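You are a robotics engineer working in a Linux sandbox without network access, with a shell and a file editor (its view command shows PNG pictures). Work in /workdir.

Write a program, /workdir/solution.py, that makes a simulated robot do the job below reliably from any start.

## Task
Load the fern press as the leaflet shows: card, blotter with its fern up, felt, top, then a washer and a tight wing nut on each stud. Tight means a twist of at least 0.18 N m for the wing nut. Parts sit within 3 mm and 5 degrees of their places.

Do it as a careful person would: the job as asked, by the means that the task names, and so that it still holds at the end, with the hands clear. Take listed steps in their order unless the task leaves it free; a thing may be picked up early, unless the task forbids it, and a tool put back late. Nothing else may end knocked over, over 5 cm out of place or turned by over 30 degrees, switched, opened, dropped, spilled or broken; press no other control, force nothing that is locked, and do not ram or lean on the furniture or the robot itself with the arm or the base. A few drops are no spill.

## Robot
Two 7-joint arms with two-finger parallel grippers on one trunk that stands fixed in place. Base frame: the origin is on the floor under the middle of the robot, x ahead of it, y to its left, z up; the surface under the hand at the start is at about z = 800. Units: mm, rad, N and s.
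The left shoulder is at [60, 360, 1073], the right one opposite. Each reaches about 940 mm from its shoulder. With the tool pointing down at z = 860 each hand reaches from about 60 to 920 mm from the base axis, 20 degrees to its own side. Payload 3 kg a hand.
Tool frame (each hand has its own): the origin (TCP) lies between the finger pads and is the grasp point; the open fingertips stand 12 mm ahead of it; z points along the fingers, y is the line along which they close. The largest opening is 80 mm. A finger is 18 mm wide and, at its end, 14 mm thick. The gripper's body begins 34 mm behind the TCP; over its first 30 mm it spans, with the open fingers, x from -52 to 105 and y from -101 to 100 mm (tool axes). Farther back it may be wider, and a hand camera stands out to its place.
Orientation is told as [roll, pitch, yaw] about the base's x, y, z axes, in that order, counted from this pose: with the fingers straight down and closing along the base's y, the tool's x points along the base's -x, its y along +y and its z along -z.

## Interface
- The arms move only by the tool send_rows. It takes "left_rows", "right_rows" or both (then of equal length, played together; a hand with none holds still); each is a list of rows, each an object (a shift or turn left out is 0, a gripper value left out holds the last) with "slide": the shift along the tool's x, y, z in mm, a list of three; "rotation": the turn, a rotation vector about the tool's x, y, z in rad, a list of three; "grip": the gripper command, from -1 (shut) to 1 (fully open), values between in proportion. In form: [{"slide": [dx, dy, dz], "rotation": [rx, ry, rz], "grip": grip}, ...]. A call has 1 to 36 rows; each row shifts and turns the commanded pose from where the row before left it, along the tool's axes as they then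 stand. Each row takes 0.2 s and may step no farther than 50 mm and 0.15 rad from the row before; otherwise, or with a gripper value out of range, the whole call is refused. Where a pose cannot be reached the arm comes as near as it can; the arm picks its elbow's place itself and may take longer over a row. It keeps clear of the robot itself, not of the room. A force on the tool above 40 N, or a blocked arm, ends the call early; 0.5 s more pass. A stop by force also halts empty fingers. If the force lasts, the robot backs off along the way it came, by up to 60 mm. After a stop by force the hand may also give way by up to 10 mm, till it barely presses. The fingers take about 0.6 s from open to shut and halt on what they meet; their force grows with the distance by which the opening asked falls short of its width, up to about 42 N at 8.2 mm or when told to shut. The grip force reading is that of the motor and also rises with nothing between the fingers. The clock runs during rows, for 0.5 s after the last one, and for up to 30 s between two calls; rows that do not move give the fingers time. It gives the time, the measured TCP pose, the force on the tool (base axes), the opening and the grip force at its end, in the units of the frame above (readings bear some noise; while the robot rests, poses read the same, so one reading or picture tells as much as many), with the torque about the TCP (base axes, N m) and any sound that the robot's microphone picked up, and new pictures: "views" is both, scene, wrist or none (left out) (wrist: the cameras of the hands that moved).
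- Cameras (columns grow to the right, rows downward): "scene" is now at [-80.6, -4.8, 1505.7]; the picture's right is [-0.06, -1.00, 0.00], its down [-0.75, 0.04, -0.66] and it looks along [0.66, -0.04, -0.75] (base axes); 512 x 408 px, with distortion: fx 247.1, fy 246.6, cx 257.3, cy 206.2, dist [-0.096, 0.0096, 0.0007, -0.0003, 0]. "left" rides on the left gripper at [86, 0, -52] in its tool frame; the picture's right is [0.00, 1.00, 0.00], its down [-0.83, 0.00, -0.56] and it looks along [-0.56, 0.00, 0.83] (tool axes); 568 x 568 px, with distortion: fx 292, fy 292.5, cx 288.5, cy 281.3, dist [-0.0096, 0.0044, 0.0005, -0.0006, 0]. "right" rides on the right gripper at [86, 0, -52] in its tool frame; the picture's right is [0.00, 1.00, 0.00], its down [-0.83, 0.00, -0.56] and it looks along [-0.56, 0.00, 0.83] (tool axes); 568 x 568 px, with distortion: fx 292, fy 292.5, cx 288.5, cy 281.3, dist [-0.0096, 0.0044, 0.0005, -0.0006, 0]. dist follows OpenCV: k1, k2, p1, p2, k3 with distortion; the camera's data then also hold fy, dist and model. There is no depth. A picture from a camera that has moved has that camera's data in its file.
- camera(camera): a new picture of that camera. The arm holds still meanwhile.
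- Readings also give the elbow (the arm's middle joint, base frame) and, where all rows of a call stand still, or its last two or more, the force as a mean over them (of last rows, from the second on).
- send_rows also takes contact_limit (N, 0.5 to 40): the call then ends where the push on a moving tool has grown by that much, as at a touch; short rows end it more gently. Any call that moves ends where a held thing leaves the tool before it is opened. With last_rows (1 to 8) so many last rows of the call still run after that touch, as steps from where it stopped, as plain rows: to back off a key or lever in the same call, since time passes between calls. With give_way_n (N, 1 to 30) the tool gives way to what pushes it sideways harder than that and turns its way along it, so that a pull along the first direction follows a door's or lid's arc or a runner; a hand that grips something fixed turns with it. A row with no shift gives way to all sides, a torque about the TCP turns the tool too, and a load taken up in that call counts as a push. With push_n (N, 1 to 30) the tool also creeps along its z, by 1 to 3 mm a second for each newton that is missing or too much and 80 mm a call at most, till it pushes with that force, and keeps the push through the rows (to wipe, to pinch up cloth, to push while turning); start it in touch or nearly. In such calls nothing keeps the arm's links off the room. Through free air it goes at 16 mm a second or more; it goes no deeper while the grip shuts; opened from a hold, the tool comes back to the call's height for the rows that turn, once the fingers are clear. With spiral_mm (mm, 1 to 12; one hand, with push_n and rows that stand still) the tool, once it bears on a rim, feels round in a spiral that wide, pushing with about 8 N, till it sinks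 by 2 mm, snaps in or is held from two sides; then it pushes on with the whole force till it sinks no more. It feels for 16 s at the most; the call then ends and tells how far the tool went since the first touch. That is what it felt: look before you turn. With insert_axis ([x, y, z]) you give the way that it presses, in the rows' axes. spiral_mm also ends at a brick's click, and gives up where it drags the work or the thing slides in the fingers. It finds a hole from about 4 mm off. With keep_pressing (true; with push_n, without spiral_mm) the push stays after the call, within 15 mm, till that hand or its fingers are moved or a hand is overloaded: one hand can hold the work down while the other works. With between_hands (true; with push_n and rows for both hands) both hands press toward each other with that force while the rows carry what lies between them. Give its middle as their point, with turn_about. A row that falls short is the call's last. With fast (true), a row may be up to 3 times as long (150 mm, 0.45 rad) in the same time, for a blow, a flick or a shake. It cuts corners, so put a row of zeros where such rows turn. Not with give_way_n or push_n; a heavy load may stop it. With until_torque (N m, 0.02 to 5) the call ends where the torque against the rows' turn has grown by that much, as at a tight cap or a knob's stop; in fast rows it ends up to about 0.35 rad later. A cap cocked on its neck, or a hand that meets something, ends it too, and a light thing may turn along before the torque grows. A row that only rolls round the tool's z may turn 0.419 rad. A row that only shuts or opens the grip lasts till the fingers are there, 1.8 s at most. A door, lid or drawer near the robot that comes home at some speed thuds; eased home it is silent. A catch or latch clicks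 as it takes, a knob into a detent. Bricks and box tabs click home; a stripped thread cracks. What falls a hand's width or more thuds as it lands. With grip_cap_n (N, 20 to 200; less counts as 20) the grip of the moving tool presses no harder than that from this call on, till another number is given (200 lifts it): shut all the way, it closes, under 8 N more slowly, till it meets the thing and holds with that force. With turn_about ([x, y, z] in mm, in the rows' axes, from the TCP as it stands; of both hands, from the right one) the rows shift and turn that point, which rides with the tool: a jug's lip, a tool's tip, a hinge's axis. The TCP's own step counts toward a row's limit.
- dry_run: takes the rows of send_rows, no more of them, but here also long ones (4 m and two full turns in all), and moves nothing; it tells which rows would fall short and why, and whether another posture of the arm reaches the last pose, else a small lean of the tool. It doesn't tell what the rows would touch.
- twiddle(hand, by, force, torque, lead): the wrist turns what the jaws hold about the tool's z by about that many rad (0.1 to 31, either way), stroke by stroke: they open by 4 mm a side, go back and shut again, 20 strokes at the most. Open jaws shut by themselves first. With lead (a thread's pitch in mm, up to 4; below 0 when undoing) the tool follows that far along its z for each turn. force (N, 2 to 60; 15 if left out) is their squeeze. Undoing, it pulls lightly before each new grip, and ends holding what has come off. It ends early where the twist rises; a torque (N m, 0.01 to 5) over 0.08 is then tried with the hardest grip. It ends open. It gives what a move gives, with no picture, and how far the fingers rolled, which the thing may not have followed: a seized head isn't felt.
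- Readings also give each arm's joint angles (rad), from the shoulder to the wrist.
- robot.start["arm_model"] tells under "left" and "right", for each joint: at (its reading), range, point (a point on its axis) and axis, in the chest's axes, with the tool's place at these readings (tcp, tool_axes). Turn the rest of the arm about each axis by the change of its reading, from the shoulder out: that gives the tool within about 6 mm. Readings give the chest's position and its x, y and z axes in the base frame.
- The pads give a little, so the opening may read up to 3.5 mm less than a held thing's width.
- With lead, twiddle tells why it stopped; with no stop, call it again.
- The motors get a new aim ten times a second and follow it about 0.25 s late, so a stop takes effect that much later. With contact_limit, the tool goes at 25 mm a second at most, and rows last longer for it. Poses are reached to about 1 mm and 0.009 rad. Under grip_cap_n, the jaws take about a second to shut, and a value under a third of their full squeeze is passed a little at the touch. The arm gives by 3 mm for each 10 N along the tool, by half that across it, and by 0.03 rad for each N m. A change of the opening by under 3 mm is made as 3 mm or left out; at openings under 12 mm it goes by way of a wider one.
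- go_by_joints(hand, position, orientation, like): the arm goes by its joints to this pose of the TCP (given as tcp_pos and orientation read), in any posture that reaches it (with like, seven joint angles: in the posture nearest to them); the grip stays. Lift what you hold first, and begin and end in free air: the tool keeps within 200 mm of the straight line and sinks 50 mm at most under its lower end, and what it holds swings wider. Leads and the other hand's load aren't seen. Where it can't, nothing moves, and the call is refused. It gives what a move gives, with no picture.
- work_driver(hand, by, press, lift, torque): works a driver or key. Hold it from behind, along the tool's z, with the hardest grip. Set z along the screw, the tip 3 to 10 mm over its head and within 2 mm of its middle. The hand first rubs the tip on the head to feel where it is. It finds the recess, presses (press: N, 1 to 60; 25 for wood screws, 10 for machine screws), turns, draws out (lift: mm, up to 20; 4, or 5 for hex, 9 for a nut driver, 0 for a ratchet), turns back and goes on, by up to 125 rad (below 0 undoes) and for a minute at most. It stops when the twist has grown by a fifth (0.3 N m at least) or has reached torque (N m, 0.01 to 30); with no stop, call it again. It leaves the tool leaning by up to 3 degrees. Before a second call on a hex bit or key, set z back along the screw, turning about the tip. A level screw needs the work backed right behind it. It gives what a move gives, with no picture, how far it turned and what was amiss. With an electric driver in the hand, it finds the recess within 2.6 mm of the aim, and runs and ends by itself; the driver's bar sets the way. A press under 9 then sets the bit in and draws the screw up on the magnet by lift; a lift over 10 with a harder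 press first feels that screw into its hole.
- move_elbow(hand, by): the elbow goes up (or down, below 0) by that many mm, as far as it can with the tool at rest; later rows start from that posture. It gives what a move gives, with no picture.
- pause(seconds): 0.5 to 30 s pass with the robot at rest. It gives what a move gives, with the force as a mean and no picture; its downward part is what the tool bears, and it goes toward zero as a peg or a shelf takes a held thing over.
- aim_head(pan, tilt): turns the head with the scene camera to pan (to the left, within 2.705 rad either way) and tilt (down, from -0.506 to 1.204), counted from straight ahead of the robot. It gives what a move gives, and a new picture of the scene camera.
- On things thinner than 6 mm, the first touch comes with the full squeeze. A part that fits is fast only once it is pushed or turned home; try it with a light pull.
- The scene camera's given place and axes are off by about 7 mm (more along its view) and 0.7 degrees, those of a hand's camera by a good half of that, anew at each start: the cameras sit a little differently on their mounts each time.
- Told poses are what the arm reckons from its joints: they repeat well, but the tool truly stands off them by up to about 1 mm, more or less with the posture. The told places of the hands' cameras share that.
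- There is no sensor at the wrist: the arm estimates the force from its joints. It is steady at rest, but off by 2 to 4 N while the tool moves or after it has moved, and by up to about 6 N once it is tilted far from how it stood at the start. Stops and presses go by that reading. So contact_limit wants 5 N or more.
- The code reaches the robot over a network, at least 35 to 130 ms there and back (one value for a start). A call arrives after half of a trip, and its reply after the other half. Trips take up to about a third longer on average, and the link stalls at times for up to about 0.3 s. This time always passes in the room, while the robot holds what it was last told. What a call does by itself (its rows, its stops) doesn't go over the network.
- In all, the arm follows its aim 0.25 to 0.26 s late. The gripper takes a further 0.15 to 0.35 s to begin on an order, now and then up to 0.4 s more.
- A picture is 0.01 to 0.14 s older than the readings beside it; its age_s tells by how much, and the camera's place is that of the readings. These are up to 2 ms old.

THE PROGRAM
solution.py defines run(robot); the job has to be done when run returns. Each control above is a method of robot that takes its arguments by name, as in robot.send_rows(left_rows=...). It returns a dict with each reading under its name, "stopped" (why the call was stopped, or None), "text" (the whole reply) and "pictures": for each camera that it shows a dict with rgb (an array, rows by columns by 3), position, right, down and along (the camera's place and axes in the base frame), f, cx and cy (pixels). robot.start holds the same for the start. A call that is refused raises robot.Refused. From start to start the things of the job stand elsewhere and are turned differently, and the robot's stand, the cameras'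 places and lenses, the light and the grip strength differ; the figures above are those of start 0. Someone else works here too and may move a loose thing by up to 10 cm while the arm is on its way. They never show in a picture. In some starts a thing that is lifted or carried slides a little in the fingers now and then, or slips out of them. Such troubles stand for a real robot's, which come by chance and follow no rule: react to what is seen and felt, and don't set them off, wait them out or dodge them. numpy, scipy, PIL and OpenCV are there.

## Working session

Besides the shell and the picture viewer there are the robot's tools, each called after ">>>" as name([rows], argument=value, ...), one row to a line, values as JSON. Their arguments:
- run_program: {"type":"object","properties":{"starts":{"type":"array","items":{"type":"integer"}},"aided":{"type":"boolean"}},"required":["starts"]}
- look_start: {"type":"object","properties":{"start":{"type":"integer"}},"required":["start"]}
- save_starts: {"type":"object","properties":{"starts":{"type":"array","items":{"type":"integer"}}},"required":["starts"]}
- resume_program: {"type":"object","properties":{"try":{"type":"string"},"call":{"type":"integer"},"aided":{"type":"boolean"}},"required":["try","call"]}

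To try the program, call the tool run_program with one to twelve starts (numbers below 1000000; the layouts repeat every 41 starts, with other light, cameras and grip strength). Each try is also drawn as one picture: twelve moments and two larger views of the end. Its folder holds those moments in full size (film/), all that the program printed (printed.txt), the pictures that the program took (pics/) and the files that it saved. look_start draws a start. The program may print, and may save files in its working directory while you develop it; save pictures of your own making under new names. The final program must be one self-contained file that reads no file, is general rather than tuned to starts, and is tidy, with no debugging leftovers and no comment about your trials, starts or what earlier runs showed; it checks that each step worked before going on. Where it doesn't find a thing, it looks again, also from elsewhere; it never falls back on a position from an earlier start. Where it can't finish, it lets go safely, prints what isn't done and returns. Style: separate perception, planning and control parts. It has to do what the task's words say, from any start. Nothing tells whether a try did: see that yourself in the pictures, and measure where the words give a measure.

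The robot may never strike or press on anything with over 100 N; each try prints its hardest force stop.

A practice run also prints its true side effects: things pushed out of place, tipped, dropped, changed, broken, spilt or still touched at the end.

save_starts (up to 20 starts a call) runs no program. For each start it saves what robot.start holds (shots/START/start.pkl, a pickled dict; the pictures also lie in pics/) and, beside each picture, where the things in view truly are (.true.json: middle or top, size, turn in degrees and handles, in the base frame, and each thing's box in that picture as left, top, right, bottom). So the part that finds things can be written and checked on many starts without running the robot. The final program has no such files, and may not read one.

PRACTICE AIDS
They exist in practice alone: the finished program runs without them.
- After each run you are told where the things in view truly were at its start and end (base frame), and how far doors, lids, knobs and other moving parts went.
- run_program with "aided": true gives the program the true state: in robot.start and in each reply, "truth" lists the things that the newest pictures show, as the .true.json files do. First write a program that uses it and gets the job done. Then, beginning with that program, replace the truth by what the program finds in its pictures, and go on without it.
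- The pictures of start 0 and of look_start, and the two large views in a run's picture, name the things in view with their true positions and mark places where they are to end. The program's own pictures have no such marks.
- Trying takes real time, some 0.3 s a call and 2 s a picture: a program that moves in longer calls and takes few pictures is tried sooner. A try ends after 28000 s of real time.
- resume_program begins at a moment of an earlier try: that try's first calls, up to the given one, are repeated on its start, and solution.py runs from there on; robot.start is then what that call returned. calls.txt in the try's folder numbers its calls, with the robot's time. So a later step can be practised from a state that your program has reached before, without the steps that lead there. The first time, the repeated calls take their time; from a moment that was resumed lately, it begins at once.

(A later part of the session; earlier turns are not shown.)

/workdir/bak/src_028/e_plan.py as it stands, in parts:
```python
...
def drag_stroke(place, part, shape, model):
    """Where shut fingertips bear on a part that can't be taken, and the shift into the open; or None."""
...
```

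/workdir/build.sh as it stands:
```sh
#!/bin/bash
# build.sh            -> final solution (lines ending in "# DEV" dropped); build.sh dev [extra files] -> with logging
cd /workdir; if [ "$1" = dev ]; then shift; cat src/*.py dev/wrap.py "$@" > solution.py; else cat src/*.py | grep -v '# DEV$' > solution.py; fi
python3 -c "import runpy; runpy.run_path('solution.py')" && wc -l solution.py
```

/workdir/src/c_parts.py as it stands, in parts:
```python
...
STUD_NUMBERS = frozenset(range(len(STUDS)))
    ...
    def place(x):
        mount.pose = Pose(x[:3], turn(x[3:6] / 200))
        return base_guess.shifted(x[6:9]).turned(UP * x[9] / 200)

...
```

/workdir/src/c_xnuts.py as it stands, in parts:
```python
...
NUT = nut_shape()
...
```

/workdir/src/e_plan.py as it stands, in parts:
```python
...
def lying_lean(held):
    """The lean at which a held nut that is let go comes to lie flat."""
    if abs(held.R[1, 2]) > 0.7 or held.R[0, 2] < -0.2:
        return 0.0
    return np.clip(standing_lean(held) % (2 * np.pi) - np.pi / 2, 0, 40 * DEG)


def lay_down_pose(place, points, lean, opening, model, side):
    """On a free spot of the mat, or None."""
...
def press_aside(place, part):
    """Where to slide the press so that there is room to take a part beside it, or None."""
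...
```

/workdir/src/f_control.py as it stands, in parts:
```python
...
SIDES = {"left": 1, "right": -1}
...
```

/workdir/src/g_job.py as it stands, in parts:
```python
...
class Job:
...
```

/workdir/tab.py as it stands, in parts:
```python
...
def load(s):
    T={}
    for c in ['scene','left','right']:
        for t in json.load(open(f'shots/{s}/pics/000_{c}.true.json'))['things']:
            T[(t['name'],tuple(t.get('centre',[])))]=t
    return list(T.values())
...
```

```bash
cd /workdir && sed -n 331,600p src/g_job.py; cat dev/wrap.py dev/after1.py dev/half.py lg.sh dev/ed.py dev/off.py
```

```text
    def pinpoint_stud(self, hand, number):
        """The stud's tip as this hand reckons it, and the last view of it."""
        place = self.place
        stud = place.stud(number)
        views = hand.circle(stud((0, 0, STUD_HEIGHT + 30)), place.outward(hand.side) + np.pi / 2)
        return sure(fit_stud(views, place.stack_height + 5, stud), "stud")((0, 0, STUD_HEIGHT)), views[0]

    def check_held(self, hand, view, shape, slides):
        """Allows for a part that has slid in the fingers, and puts back one that has tipped."""
        body = find_held(view, shape, hand.held, slides)
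        shift = (view.tool.local(body.pose.p) - hand.held.p) * (1, 0, 1)
        print(f"[{len(LOG)-1}] held {body.match:.2f} tilt {body.pose.tilt/DEG:.0f}", hand.held.p, shift)  # DEV
        if body.match > GOOD_MATCH and body.pose.tilt > 18 * DEG:
            hand.let_go()
            raise Setback("the part tipped in the fingers")
        if body.match > GOOD_MATCH:
            # One camera only tells the shift across its line of sight; a large one is a slide downward.
            across = unit(np.cross(EY, hand.held.p - LENS))
            small = np.clip(shift @ across, -1.2, 1.2)
            hand.held = hand.held.shifted(0.7 * small * across + UP * (shift @ across - small) / across[2])

    def lower_onto_stud(self, hand, tip, depth):
        """Feels for the stud with the hole of the held part."""
        axes, hole = tool_axes(swing_and_yaw(hand.aim.R)[1]), hand.held.p
        for offset in FEELING_OFFSETS:
            hand.settle(Pose(tip + UP * 2.5 - axes @ hole, axes).at(*offset, 0))
            hand.probe(hand.aim.shifted(-UP * (2.5 + depth)), step=1.3)
            print("on stud", (hand.pose(hole) - tip) @ axes)  # DEV
            if not hand.held:
                raise Setback("the part left the fingers")
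            if hand.pose(hole)[2] < tip[2] - 6:
                return
            hand.move(hand.aim.shifted(UP * 4))
        raise Setback("the hole did not go over the stud")

    # ---- washers

    def load_washer(self):
        place = self.place
        if len(place.washers) + len(place.washer_on) < len(STUDS):
            self.find_washer()
            return
        hand = self.pick_washer()
        number = self.free_stud(hand, place.washer_on)
        tip, view = self.pinpoint_stud(hand, number)
        self.check_held(hand, view, WASHER, (0, 2, 4))
        self.lower_onto_stud(hand, tip, 9)
        hand.grip(30)
        hand.move(hand.aim.shifted(UP * 35), step=15, rest=1, opening=50)
        seat = Pose(tip).at_height(place.deck.p[2])
        sure(locate([hand.view()], WASHER, seat, 1.5, 0, (1, 1, 1, 0, 0, 0)), "washer on its stud", 0.45)
        place.washer_on.add(number)

    def find_washer(self):
        place = self.place
        seen = [pose.p for pose in place.washers + list(map(place.stud, place.washer_on))]
        seen += [nut((x, 0, z)) for nut in place.nuts for x, z in ((0, 4), (-8, 12), (8, 12))]
        for spot in self.sweep(washer_spots):
            if all(flat_distance(spot, old) > 12 for old in seen):
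                seen.append(spot)
                if self.inspect_washer(spot):
                    return
        raise Setback("a washer is missing")

    def inspect_washer(self, spot):
        """Looks closely for a washer near a spot and notes it; returns its pose or None."""
        place = self.place
        body = fit_washer(self.take(self.hand_for(spot)).close_views(spot), spot)
        print(f"[{len(LOG)-1}] washer {body.match:.2f}", place.board.local(body.pose.p), f"tilt {body.pose.tilt/DEG:.0f}")  # DEV
        place.washers = [pose for pose in place.washers if flat_distance(pose.p, spot) > 9]
        if body.match < 0.65 or any(flat_distance(body.pose.p, old.p) < 5 for old in place.washers):
            return None
        number = place.stud_under(body.pose.p)
        if number is None:
            place.washers.append(body.pose)
        else:
            place.washer_on.add(number)
        return body.pose

    def pick_washer(self):
        """Takes the outermost washer on the side that is served next, once it lies flat and free."""
        place = self.place
        side = np.sign(STUDS[min(STUD_NUMBERS - place.washer_on)][1])
        spot = max(place.washers, key=lambda pose: side * place.board.local(pose.p)[1]).p
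        for _ in range(5):
            hand, washer = self.hand_for(spot), self.inspect_washer(spot)
            if washer not in place.washers:
                raise Setback("the washer is not where it was looked for")
            grasp = washer_grasp(place, washer, hand.model)
            if grasp is None:
                self.free_washer(hand, washer)
                continue
            hand.pick(grasp, washer)
            place.washers.remove(washer)
            hand.move(hand.aim.shifted(UP * 12), step=6)
            if washer.tilt < 8 * DEG and abs(hand.held.p[0]) < 5:
                hand.held = Pose(hand.held.p * (1, 0, 1), TOOL_DOWN)
                return hand
            pose = lay_down_pose(place, hand.held(WASHER.points), 0, grasp.opening, hand.model, hand.side) or grasp.pose
            spot = pose(hand.held.p)
            hand.set_down(pose, grasp.opening)
        raise Setback("the washer can't be taken")

    def free_washer(self, hand, washer):
        nut = next((nut for nut in self.place.nuts if flat_distance(nut.p, washer.p) < 50), None)
        if nut and not press_aside(self.place, washer):
            self.inspect_nut(self.turn_nut(hand, nut, may_stand=False))
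        else:
            self.make_room(washer)

    # ---- nuts

    def load_nut(self):
        place = self.place
        if len(place.nuts) + len(place.nut_on) < len(STUDS):
            if not self.find_nuts():
                raise Setback("a nut is missing")
            return
        hand = self.pick_nut()
        number = self.free_stud(hand, place.nut_on)
        tip, view = self.pinpoint_stud(hand, number)
        self.check_held(hand, view, NUT, (0, 2, 4, 6, 8))
        self.lower_onto_stud(hand, tip, 10)
        nut, outward = hand.pose @ hand.held, place.outward(hand.side)
        hand.held, place.nut_on[number] = None, nut
        hand.play([Pose(hand.aim.p, tool_axes(outward + np.pi / 2))])
        nut, _ = hand.screw_stroke(nut, outward - np.pi / 2, 0.4)
        hand.regrip(nut)
        place.nut_on[number], _ = hand.screw_stroke(nut, outward, 0.4)
        hand.grip(WING_CLEARANCE)

    def find_nuts(self):
        """Looks around till all nuts are known; tells whether they are."""
        place, self.swept = self.place, True
        seen = [pose(NUT_MIDDLE) for pose in place.nuts + list(place.nut_on.values())]
        for spot in self.sweep(brass_spots):
            if all(flat_distance(spot, old) > 20 for old in seen):
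                nut = self.inspect_nut(spot)
                seen += [spot, nut(NUT_MIDDLE)] if nut else [spot]
            if len(place.nuts) + len(place.nut_on) >= len(STUDS):
                return True
        return False

    def inspect_nut(self, spot):
        """Looks closely for a nut near a spot and notes it; returns its pose or None."""
        place = self.place
        body = fit_nut(self.take(self.hand_for(spot)).close_views(spot), spot)
        print(f"[{len(LOG)-1}] nut {body.match:.2f}", place.board.local(body.pose.p), f"tilt {body.pose.tilt/DEG:.0f} roll {np.arcsin(body.pose.R[2,0])/DEG:.0f}")  # DEV
        gone = [spot, body.pose(NUT_MIDDLE)]
        place.nuts = [pose for pose in place.nuts if min(flat_distance(pose(NUT_MIDDLE), p) for p in gone) > 9]
        if body.match < GOOD_MATCH:
            return None
        number = place.stud_under(body.pose.p)
        if number is None or body.pose.tilt > 15 * DEG:
            place.nuts.append(body.pose)
        else:
            place.nut_on[number] = body.pose
        return body.pose

    def pick_nut(self):
        """Takes a nut upright by its boss, after turning it over as often as that needs."""
        place = self.place
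        nuts = sorted(place.nuts, key=lambda pose: flat_distance(pose.p, place.base.p))
        spot = next((nut for nut in nuts if nut_grasp(place, nut, self.hand_for(nut.p).model)), nuts[0])(NUT_MIDDLE)
        for _ in range(6):
            hand, nut = self.hand_for(spot), self.inspect_nut(spot)
            if nut not in place.nuts:
                raise Setback("the nut is not where it was looked for")
            grasp = boss_grasp(place, nut, hand.model) if nut.tilt < 10 * DEG else None
            if grasp:
                hand.pick(grasp, nut)
                hand.held = Pose(hand.held.p * (1, 0, 1), TOOL_DOWN)
                place.nuts.remove(nut)
                return hand
            spot = self.turn_nut(hand, nut)
        raise Setback("the nut does not stand up")

    def turn_nut(self, hand, nut, may_stand=True):
        """Stands a nut on the press top if that can be done, else brings it where there is room.

        Returns where its middle should then be.
        """
        place = self.place
        grasp = nut_grasp(place, nut, hand.model)
        if grasp is None:
            self.make_room(nut)
            return nut(NUT_MIDDLE)
        hand.pick(grasp, nut, force=20, tolerance=np.inf)
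        place.nuts.remove(nut)
        hand.move(hand.aim.at(0, 0, -25), step=10, rest=1)
        view = hand.view()
        body = fit([view], NUT, [view.tool @ hand.held], (2, 2, 2, 0.3, 0.2, 0.3), True)[0]
        print(f"[{len(LOG)-1}] nut in hand {body.match:.2f} op {hand.opening}/{grasp.width:.1f} lean {standing_lean(hand.held)/DEG:.0f} -> {standing_lean(view.tool.inverse() @ body.pose)/DEG:.0f}")  # DEV
        if body.match > GOOD_MATCH:
            hand.held = view.tool.inverse() @ body.pose
        opening = hand.opening + 8
        means = opening, hand.model, hand.side
        pose = ((may_stand and stand_up_pose(place, hand.held, *means))
                or lay_down_pose(place, hand.held(NUT.points), lying_lean(hand.held), *means) or grasp.pose)
        spot = (pose @ hand.held)(NUT_MIDDLE)
        hand.set_down(pose, opening)
        return spot

    # ---- tightening

    def tighten_side(self):
        """One hand bears on the top's edge, since the press would spin before a nut is tight."""
        place = self.place
        loose = STUD_NUMBERS - place.tight
        hand = self.hands[place.side_of(place.stud(max(loose)).p)]
        holder = self.take(self.other(hand))
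        self.find_base(holder)
        holder.touch(holding_pose(place, holder.side))
        for number in loose:
            if STUDS[number][1] * hand.side > 0:
                holder.bear_down(HOLDING_FORCE)
                print("hold", holder.pose.p - holding_pose(place, holder.side).p, holder.force)  # DEV
                self.tighten(hand, number)
                print("hold", holder.pose.p - holding_pose(place, holder.side).p, holder.force)  # DEV
                place.tight.add(number)
        hand.park()

    def inspect_mounted_nut(self, hand, number):
        place = self.place
        spot = place.stud(number).at_height(place.nut_seat + 3)(NUT_MIDDLE)
        body = fit_nut(hand.close_views(spot), spot)
        print(f"[{len(LOG)-1}] mounted {body.match:.2f}", body.pose.p - place.stud(number).at_height(place.nut_seat).p, f"tilt {body.pose.tilt/DEG:.0f} yaw {body.pose.yaw/DEG%180:.0f}")  # DEV
        if body.match < GOOD_MATCH or body.pose.tilt > 15 * DEG or place.stud_under(body.pose.p) != number:
            del place.nut_on[number]
            raise Setback("a nut is not on its stud")
        return Pose.level(body.pose.p, body.pose.yaw)

    def tighten(self, hand, number):
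        """Runs a nut down till it locks on its washer, and again from a fresh grip."""
        place, outward = self.place, self.place.outward(hand.side)
        nut = self.inspect_mounted_nut(hand, number)
        hand.grip(WING_CLEARANCE)
        hand.travel(stroke_grasp(nut, outward).shifted(UP * 5))
        locked = False
        for _ in range(28):
            before = nut
            hand.regrip(nut)
            step = 0.06 if locked else 0.15 if nut.p[2] < place.nut_seat + 0.5 else 0.4
            nut, locked = hand.screw_stroke(nut, outward - np.pi / 2, step)
            if locked and abs(wrap(nut.yaw - before.yaw, np.pi)) < 15 * DEG and step < 0.1:
                break
        hand.grip(WING_CLEARANCE)
        if not locked or nut.p[2] > place.nut_seat + 1.5:
            raise Setback("the nut does not get tight on its washer")

    def straighten_press(self):
        self.slide_press(self.place.home)
        self.straight = True


def run(robot):
    job = Job(robot)
    try:
        job.run()
    finally:
        job.finish()


# ---- development logging
import pickle, sys, time, traceback
LOG = []
def _caller(skip=()):
    f = sys._getframe(2); names = []
    while f and len(names) < 2:
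        n = f.f_code.co_name
        if n not in ('view', 'look', 'circle', 'call', 'attempt', '<listcomp>', '<lambda>', 'play', 'move', 'travel', '_view', '_call') + skip: names.append(n)
        f = f.f_back
    return '<'.join(names)
def _instrument():
    call = Link.call
    def _call(self, c, **k):
        r = call(self, c, **k); Link.now = self.readings["clock"]; Link.n = getattr(Link, 'n', 0) + 1
        x = [l[:150] for l in r['text'].split('\n') if not l.startswith(('left_', 'right_', 'clock', 'chest', 'head', 'stops so far', 'taken', 'left joints', 'right joints')) and 'changed by as much' not in l]
        if x: print('   !!', _caller(), x)
        if c == 'camera':
            pic = dict(r['pictures'][k['camera']]); pic['png'] = cv2.imencode('.png', pic.pop('rgb'))[1]
            job = getattr(Job, 'me', None); h = k['camera']
            cam = job.hands[h].camera if job and h in job.hands else None
            LOG.append(dict(tag=_caller(), n=Link.n, cam=h, pic=pic, truth=r.get('truth'), mount=cam and dict(cam.mount.pose.__dict__), gains=cam and cam.gains,
                            place=_dump(job.place) if job and job.place else None,
                            read={a: b for a, b in self.readings.items() if a not in ('pictures', 'arm_model', 'truth')}))
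        return r
    Link.call = _call
    g = globals(); old = g['sure']
    def sure2(body, what, *a, **k):
        if body is not None: print(f'  [{len(LOG)-1}] {what} {body.match:.2f}', body.pose.p, f'yaw {body.pose.yaw/DEG:.1f} tilt {body.pose.tilt/DEG:.1f}')
        return old(body, what, *a, **k)
    g['sure'] = sure2
    import builtins
    T0 = time.time()
    g['print'] = lambda *a, **k: builtins.print(f"{getattr(Link,'now',0):.0f}s r{time.time()-T0:.0f} #{getattr(Link,'n',0)}", *a, **k)
    init = Job.__init__
    def init2(self, robot): Job.me = None; init(self, robot); Job.me = self
    Job.__init__ = init2
def _dump(x):
    if isinstance(x, Pose): return {'POSE': (x.p.copy(), x.R.copy())}
    if isinstance(x, Workplace): return _dump(x.__dict__)
    if isinstance(x, dict): return {k: _dump(v) for k, v in x.items()}
    if isinstance(x, (list, tuple, set)): return type(x)(_dump(v) for v in x)
    return x
def _load(x):
    if isinstance(x, dict): return Pose(*x['POSE']) if 'POSE' in x else {k: _load(v) for k, v in x.items()}
    if isinstance(x, (list, tuple, set)): return type(x)(_load(v) for v in x)
    return x
_run = run
def run(robot):
    np.set_printoptions(suppress=True, linewidth=200, precision=1)
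    real = sys.stdout; sys.stdout = open('out.txt', 'w', buffering=1); t0 = time.time()
    _instrument()
    for part in (globals().get('_main', _run), globals().get('_after')):
        try: part and part(robot)
        except Exception: traceback.print_exc(limit=-4, file=sys.stdout)
    print('END real', round(time.time() - t0), 'cpu', round(time.process_time()), 'pictures', len(LOG))
    pickle.dump(LOG, open('log.pkl', 'wb')); sys.stdout = real
def _after(robot):
    job = Job.me
    if job.place.tight == STUD_NUMBERS and SECOND:
        print('SECOND PASS'); job.place.tight -= set(SECOND); job.straight = False; job.run(); job.finish()
    hand = job.hands['left']; hand.look(job.place.deck.p, 200); hand.look(job.place.deck.p, 200, -np.pi/2, 35*DEG); hand.park()
SECOND = (2, 3)
SECOND = (2, 3)
_fn = Job.find_nuts
def _find_nuts(self):
    first = not self.swept; r = _fn(self)
    if first:
        p = self.place; p.washer_on = {0, 1, 3}; p.tight = {0, 1}
        p.nut_on = {k: Pose.level(p.stud(k)((0, 0, 50)), np.pi / 2) for k in (0, 1)}
    return r
Job.find_nuts = _find_nuts
#!/bin/bash
# lg.sh RUN [from-pattern] : compact log after the top is on
f=/workdir/runs/$1/out.txt
awk -v p="${2:- nut [01]\\\\.}" 'f||$0~p{f=1;print}' $f | sed -E 's/ r[0-9]+ / /; s/ +/ /g; s/Setback while trying to [a-z ]*:/SB/; s/; the commanded.*//; s/ tilt 0.0$//; s/\[ /[/g' | cut -c1-${W:-130}
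def sub(f,a,b,n=1):
    f='/workdir/src/'+{'A':'a_geometry','B':'b_vision','C':'c_parts','N':'c_xnuts','K':'d_kin','P':'e_plan','F':'f_control','J':'g_job'}[f]+'.py'
    s=open(f).read(); assert a in s,(f,a); open(f,'w').write(s.replace(a,b,n))
def between(f,a,b,new):
    f='/workdir/src/'+{'A':'a_geometry','B':'b_vision','C':'c_parts','N':'c_xnuts','K':'d_kin','P':'e_plan','F':'f_control','J':'g_job'}[f]+'.py'
    s=open(f).read(); i=s.index(a); j=s.index(b,i+1) if b else len(s); open(f,'w').write(s[:i]+new+s[j:])
A,B,C,N,K,P,F,J='ABCNKPFJ'
import sys,pickle,glob,time,os
sys.path.insert(0,'/workdir/dev'); sys.path.insert(0,'/workdir')
from mont import mont
for _f in sorted(glob.glob('/workdir/src/*.py')): exec(compile(open(_f).read(),_f,'exec'))
np.set_printoptions(suppress=True,linewidth=200,precision=2)
def loadlog(r): return pickle.load(open(f'/workdir/runs/{r}/log.pkl','rb'))
def mkview(e,cams):
    h=e['cam']; tool=None; op=0
    if h!='scene': tool=Pose(e['read'][h+'_tcp_pos'],Rotation.from_euler('xyz',e['read'][h+'_orientation']).as_matrix()@TOOL_DOWN); op=e['read'][h+'_opening']
    v=View(e['pic'],cams[h],tool,op); v.e=e; return v
def draw(v,bodies,zoom=2,around=None,size=None):
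    im=cv2.resize(v.e['pic']['rgb'][...,::-1],None,fx=zoom,fy=zoom,interpolation=cv2.INTER_CUBIC).copy()
    for b in bodies:
        P,T=b.shape.seen_from(v.pose.p,b.pose); s=v.shows(P)|(b.pose is v.tool)|b.in_front
        if not s.any(): continue
        n,m,c=v.edges_near(P[s],T[s],1)
        for u,mm,cc in zip(v.project(P[s]),m,c):
            cv2.circle(im,tuple((((u+.5)*zoom-.5)*16).astype(int).tolist()),20,(0,255,0) if abs(mm)<1 and cc>.3 else (0,0,255),-1,cv2.LINE_AA,4)
    if around is not None:
        c=(v.project(np.array(around,float))+.5)*zoom
        im=cv2.getRectSubPix(im,size,tuple(np.round(c)-.5))
    return im
def ortho(v,o,ex,ey,n,m):
    i,j=np.meshgrid(np.arange(n)-n//2,np.arange(m)-m//2)
    uv=v.project(np.asarray(o)+i[...,None]*np.asarray(ex)+j[...,None]*np.asarray(ey)).astype(np.float32)
    return cv2.remap(v.e['pic']['rgb'][...,::-1].copy(),uv[...,0],uv[...,1],cv2.INTER_CUBIC)
def label(im,t): im=im.copy(); cv2.putText(im,str(t),(3,14),0,.5,(0,0,255),1); return im
def calibrated(s,run=None):
    L=loadlog(run or f'009_start{s}'); cams={h:Camera() for h in('left','right','scene')}
    C=pickle.load(open(f'/workdir/runs/009_start{s}/cal.pkl','rb')); B=Pose(**C[1]).at_height(809.3)
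    for h in cams: cams[h].mount.pose=Pose(**C[0][h])
    cal=[mkview(e,cams) for e in (loadlog(f'009_start{s}') if run else L) if e['tag']=='cal']
    if 'balance_colours' in globals(): balance_colours(cal[:4],B); balance_colours(cal[4:],B)
    return L,cams,B,cal
def _load(x):
    if isinstance(x, dict): return Pose(*x['POSE']) if 'POSE' in x else {k: _load(v) for k, v in x.items()}
    if isinstance(x, (list, tuple, set)): return type(x)(_load(v) for v in x)
    return x
class Run:
    """Views of a logged try, with the cameras and the workplace as the program had them."""
    def __init__(s,r): s.name=r; s.L=loadlog(r)
    def tags(s,t): return [i for i,e in enumerate(s.L) if e['tag'].startswith(t)]
    def place(s,i):
        p=Workplace(Pose()); p.__dict__.update(_load(s.L[i]['place'])); return p
    def __getitem__(s,i):
        e=s.L[i]; h=e['cam']
        if 'rgb' not in e['pic']: e=dict(e,pic=dict(e['pic'],rgb=cv2.imdecode(e['pic']['png'],1)))
        c=Camera(); last=[x for x in s.L if x['cam']==h][-1]
        if last['mount']: c.mount.pose=Pose(**last['mount']); c.gains=last['gains']
        v=mkview(e,{h:c})
        if e['place']: v.screens=s.place(i).screens()
        return v
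def out(ims,cols): mont(ims,cols,'/workdir/pics/a.png')
def recal(r):
    """Repeats the survey's calibration on the logged pictures and makes the run use it."""
    cams={h:Camera() for h in ('left','right')}; views=[]; guess=r.place(0).base
    for h in cams:
        own=[r[i] for i in r.tags('survey') if r.L[i]['cam']==h][-4:]
        for v in own: cams[h].gains=v.camera.gains; v.camera=cams[h]; v.mask_own_hand()
        base=calibrate(own,guess); guess=base.pose; views+=own
    board=guess.at(*-np.array(BASE_PLACE)); mat=locate(views,MAT,board,10,DEG,LOOSE_SLACK)
    top=locate(views,TOP,mat.pose.at(*TOP_PLACE),15,2*DEG,LOOSE_SLACK)
    ws=[locate(views[3:]+views[:3],WASHER,mat.pose.at(*at),8,0,(6,6,4,0,0,0)) for at in RAIL_PLACES]
    refine_calibration(views,[base]+[b for b in [mat,top]+ws if b.match>GOOD_MATCH])
    for h in cams: [x for x in r.L if x['cam']==h][-1]['mount']=dict(cams[h].mount.pose.__dict__)
    return {h:dict(cams[h].mount.pose.__dict__) for h in cams}
def Recal(name,fresh=False):
    r=Run(name); f=f'/workdir/runs/{name}/recal.pkl'
    if fresh or not os.path.exists(f): pickle.dump(recal(r),open(f,'wb'))
    for h,m in pickle.load(open(f,'rb')).items(): [x for x in r.L if x['cam']==h][-1]['mount']=m
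    return r
```

```bash
cd /workdir && python3 -m pyflakes solution.py 2>&1 | head; python3 - <<'E'
import ast,re,builtins,symtable
src=open('solution.py').read()
t=ast.parse(src)
names=re.findall(r'[A-Za-z_]\w*',src)
from collections import Counter
c=Counter(names)
defs=set()
for n in ast.walk(t):
    if isinstance(n,(ast.FunctionDef,ast.ClassDef)): defs.add(n.name)
    if isinstance(n,ast.Name) and isinstance(n.ctx,ast.Store): defs.add(n.id)
    if isinstance(n,ast.Attribute) and isinstance(n.ctx,ast.Store): defs.add(n.attr)
print('once:',[d for d in defs if c[d]==1])
import runpy
g=runpy.run_path('solution.py')
def walk(s):
    for y in s.get_symbols():
        if y.is_global() and y.get_name() not in g and not hasattr(builtins,y.get_name()): print('undefined',y.get_name(),s.get_name())
    for k in s.get_children(): walk(k)
walk(symtable.symtable(src,'s','exec'))
print([i+1 for i,l in enumerate(src.split('\n')) if len(l)>120])
E
ls runs | tail -14; du -sh runs; df -h /workdir | tail -1
```

```text
python3.13: No module named pyflakes
once: ['__call__', '__matmul__']
undefined x top
undefined y top
undefined at top
undefined quarter top
undefined side top
undefined name top
undefined thickness top
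[]
026_start37
027_start37
028_start114
028_start125
028_start180
028_start245
028_start276
028_start320
028_start364
028_start373
028_start420
028_start470
028_start517
028_start80
4.9G	runs
/dev/vda        252G  6.5G   75G   8% /
```

```bash
cd /workdir && cat dev/p1.py; ls shots/5 shots/5/pics; python3 -c "
import json;d=json.load(open('shots/5/pics/'+[f for f in __import__('os').listdir('shots/5/pics') if 'scene' in f and 'true' in f][0]));print(json.dumps(d)[:1500])"
```

```text
from off import *
import tab
for s in (list(map(int,sys.argv[1:])) or range(41)):
    T=tab.load(s); c=[t for t in T if t['name']=='fern blotter'][0]['centre']; B=Pose((c[0]-5,c[1]+215,809.3))
    st=pickle.load(open(f'/workdir/shots/{s}/start.pkl','rb')); M={h:ArmModel(st,h) for h in SIDES}
    p=Workplace(B); p.stack=['card','blotter','felt','top']; p.washers=[B.at(*a) for a in RAIL_PLACES]
    def hf(q):
        h=p.side_of(q); return h if M[h].room(Pose(q+UP*40,tool_axes(p.outward(SIDES[h]))))>.11 else [k for k in SIDES if k!=h][0]
    def nut(t,roll=0):
        x=heading(t['yaw']*DEG); z=UP if t['tilt']==0 else heading((t['yaw']-90)*DEG)
        return Pose(t['centre'],turn(z*roll*DEG)@np.c_[x,np.cross(z,x),z]).at(0,0,-9.5)
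    N=[t for t in T if t['name']=='wing nut']; p.nuts=[nut(t) for t in N]; o=[]; t0=time.time()
    for w in p.washers:
        g=washer_grasp(p,w,M[hf(w.p)])
        if not g or M[hf(w.p)].room(g.pose)<.1: o.append('WASHER')
    p.washers=[]; p.nut_on={k:Pose.level(p.stud(k)((0,0,50)),np.pi/2) for k in range(4)}
    for k,t in enumerate(N):
        h=hf(vec(*t['centre'])); r='' if h==p.side_of(t['centre']) else 'x'
        for roll in ((0,18,-18) if t['tilt'] else (0,)):
            p.nuts[k]=n=nut(t,roll)
            if not t['tilt']: r+='B' if boss_grasp(p,n,M[h]) else 'NOBOSS'; continue
            g=nut_grasp(p,n,M[h])
            if not g: r+='D' if drag_stroke(p,n,NUT,M[h]) else 'X'; continue
            held=g.pose.inverse()@n; u=stand_up_pose(p,held,g.opening,M[h],SIDES[h])
            r+='S' if u else 'l' if lay_down_pose(p,held,g.opening,M[h],SIDES[h]) else '?'
        if set(r)-set('SBl'): o.append(f"{r}@{B.local(t['centre']).astype(int)}t{t['tilt']}")
    if o: print(s,*o,f'{time.time()-t0:.0f}s')
shots/5:
pics
start.pkl

shots/5/pics:
000_left.json
000_left.png
000_left.true.json
000_right.json
000_right.png
000_right.true.json
000_scene.json
000_scene.png
000_scene.true.json
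{"time_s": 0.0, "things": [{"name": "brown backing card", "centre": [595.0, -215.0, 879.0], "size": [140.0, 140.0, 4.0], "yaw": -90.0, "tilt": 90, "foot_top_z": [809.0, 949.0], "box": [302, 166, 343, 190]}, {"name": "fern blotter", "centre": [485.0, -215.0, 879.0], "size": [140.0, 140.0, 4.0], "yaw": -90.0, "tilt": 90, "foot_top_z": [809.0, 949.0], "box": [304, 187, 350, 215]}, {"name": "blue felt pad", "centre": [540.0, -215.0, 879.0], "size": [140.0, 140.0, 6.0], "yaw": -90.0, "tilt": 90, "foot_top_z": [809.0, 949.0], "box": [303, 176, 346, 201]}, {"name": "press top", "centre": [530.0, 215.0, 839.0], "size": [150.0, 150.0, 32.0], "yaw": -90.0, "tilt": 0, "foot_top_z": [823.0, 855.0], "box": [184, 186, 229, 217]}, {"name": "washer", "centre": [380.0, -75.0, 818.0], "size": [20.0, 20.0, 2.0], "yaw": -90.0, "tilt": 0, "foot_top_z": [817.0, 819.0]}, {"name": "wing nut", "centre": [420.0, 125.0, 816.0], "size": [34.0, 14.0, 19.0], "yaw": 173.0, "tilt": 90, "foot_top_z": [809.0, 823.0], "box": [225, 222, 232, 231]}, {"name": "wing nut", "centre": [350.0, 118.0, 816.0], "size": [34.0, 14.0, 19.0], "yaw": -68.0, "tilt": 90, "foot_top_z": [809.0, 823.0], "box": [224, 241, 234, 248]}, {"name": "wing nut", "centre": [377.0, -142.0, 816.0], "size": [34.0, 14.0, 19.0], "yaw": -95.0, "tilt": 90, "foot_top_z": [809.0, 823.0], "box": [301, 234, 311, 241]}, {"name": "wing nut", "centre": [440.0, -161.0, 816.0], "size": [34.0, 14.0, 19.0], "yaw": 39.0, "tilt": 90, "foot_top_z": [809.0, 823.
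```

```bash
cd /workdir && python3 - <<'E'
s=open('dev/p1.py').read()
s=s.replace("r+='D' if drag_stroke(p,n,NUT,M[h]) else 'X'","r+='D' if press_aside(p,n) else 'X'").replace("lay_down_pose(p,held,g.opening,M[h],SIDES[h])","lay_down_pose(p,held(NUT.points),lying_lean(held),g.opening,M[h],SIDES[h])")
s=s.replace("if o: print(s,*o,f'{time.time()-t0:.0f}s')","print(s,B.p[:2].astype(int),*o,f'{time.time()-t0:.0f}s',flush=True)")
open('dev/p1.py','w').write(s)
E
(python3 dev/p1.py $(seq 0 20) > /tmp/p1a.txt 2>&1 &) ; timeout 560 python3 dev/p1.py $(seq 21 40) > /tmp/p1b.txt 2>&1; sleep 5; cat /tmp/p1a.txt /tmp/p1b.txt
```

```text
0 [530   0] 4s
1 [580   0] 5s
2 [ 430 -100] xB@[-100  260    8]t0 xlll@[-159   -5   -2]t85 xlll@[-156 -146   -1]t81 5s
3 [430   0] xB@[-100  260    8]t0 xSll@[-157  137    0]t104 xSSS@[-136 -163    6]t90 5s
4 [630   0] 5s
5 [480   0] 5s
6 [480   0] xB@[-100  260    8]t0 xSSS@[-124 -218    6]t90 5s
7 [530 -50] 4s
8 [430 -50] xSSS@[-127 -142    6]t90 5s
9 [ 580 -100] 5s
10 [ 580 -100] 5s
11 [580 -50] 5s
12 [580   0] 5s
13 [580 -50] 6s
14 [530  50] 6s
15 [580   0] 4s
16 [530  50] xlll@[-158 -322   -2]t90 6s
17 [580  50] 5s
18 [ 480 -150] xSSS@[-129 -205    6]t90 5s
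19 [580 -50] 4s
20 [530   0] 5s
21 [580   0] 4s
22 [480 -50] xlll@[-160 -133   -2]t86 4s
23 [ 580 -100] 5s
24 [580   0] 7s
25 [630   0] 6s
26 [630   0] 6s
27 [530 -50] 5s
28 [ 480 -100] xSSS@[-139 -156    6]t90 5s
29 [580  50] 5s
30 [ 480 -100] xSlS@[-147 -181    3]t138 xSSS@[ -89 -229    6]t90 5s
31 [ 530 -100] 5s
32 [430 -50] xB@[-100  260    8]t0 xSSS@[-126 -198    6]t90 xlll@[-151 -328   -2]t90 7s
33 [480 -50] xlll@[-157 -198   -2]t85 5s
34 [530  50] 5s
35 [480 -50] xlll@[-145 -259    6]t90 6s
36 [530  50] 5s
37 [ 430 -150] xSSS@[-158  -52   -2]t87 xSll@[-129 -148    6]t90 6s
38 [ 430 -100] xB@[-100  260    8]t0 xSSS@[-126 -163    6]t90 4s
39 [ 630 -100] DDD@[ 42 101   6]t90 11s
40 [480   0] xB@[-100  260    8]t0 5s
```

```bash
cd /workdir && cat > dev/notight.py <<'E'
SECOND = ()
def _no_tight(self): self.place.tight = set(STUD_NUMBERS)
Job.tighten_side = _no_tight
E
./build.sh dev dev/after1.py dev/notight.py
```

```text
2169 solution.py
```

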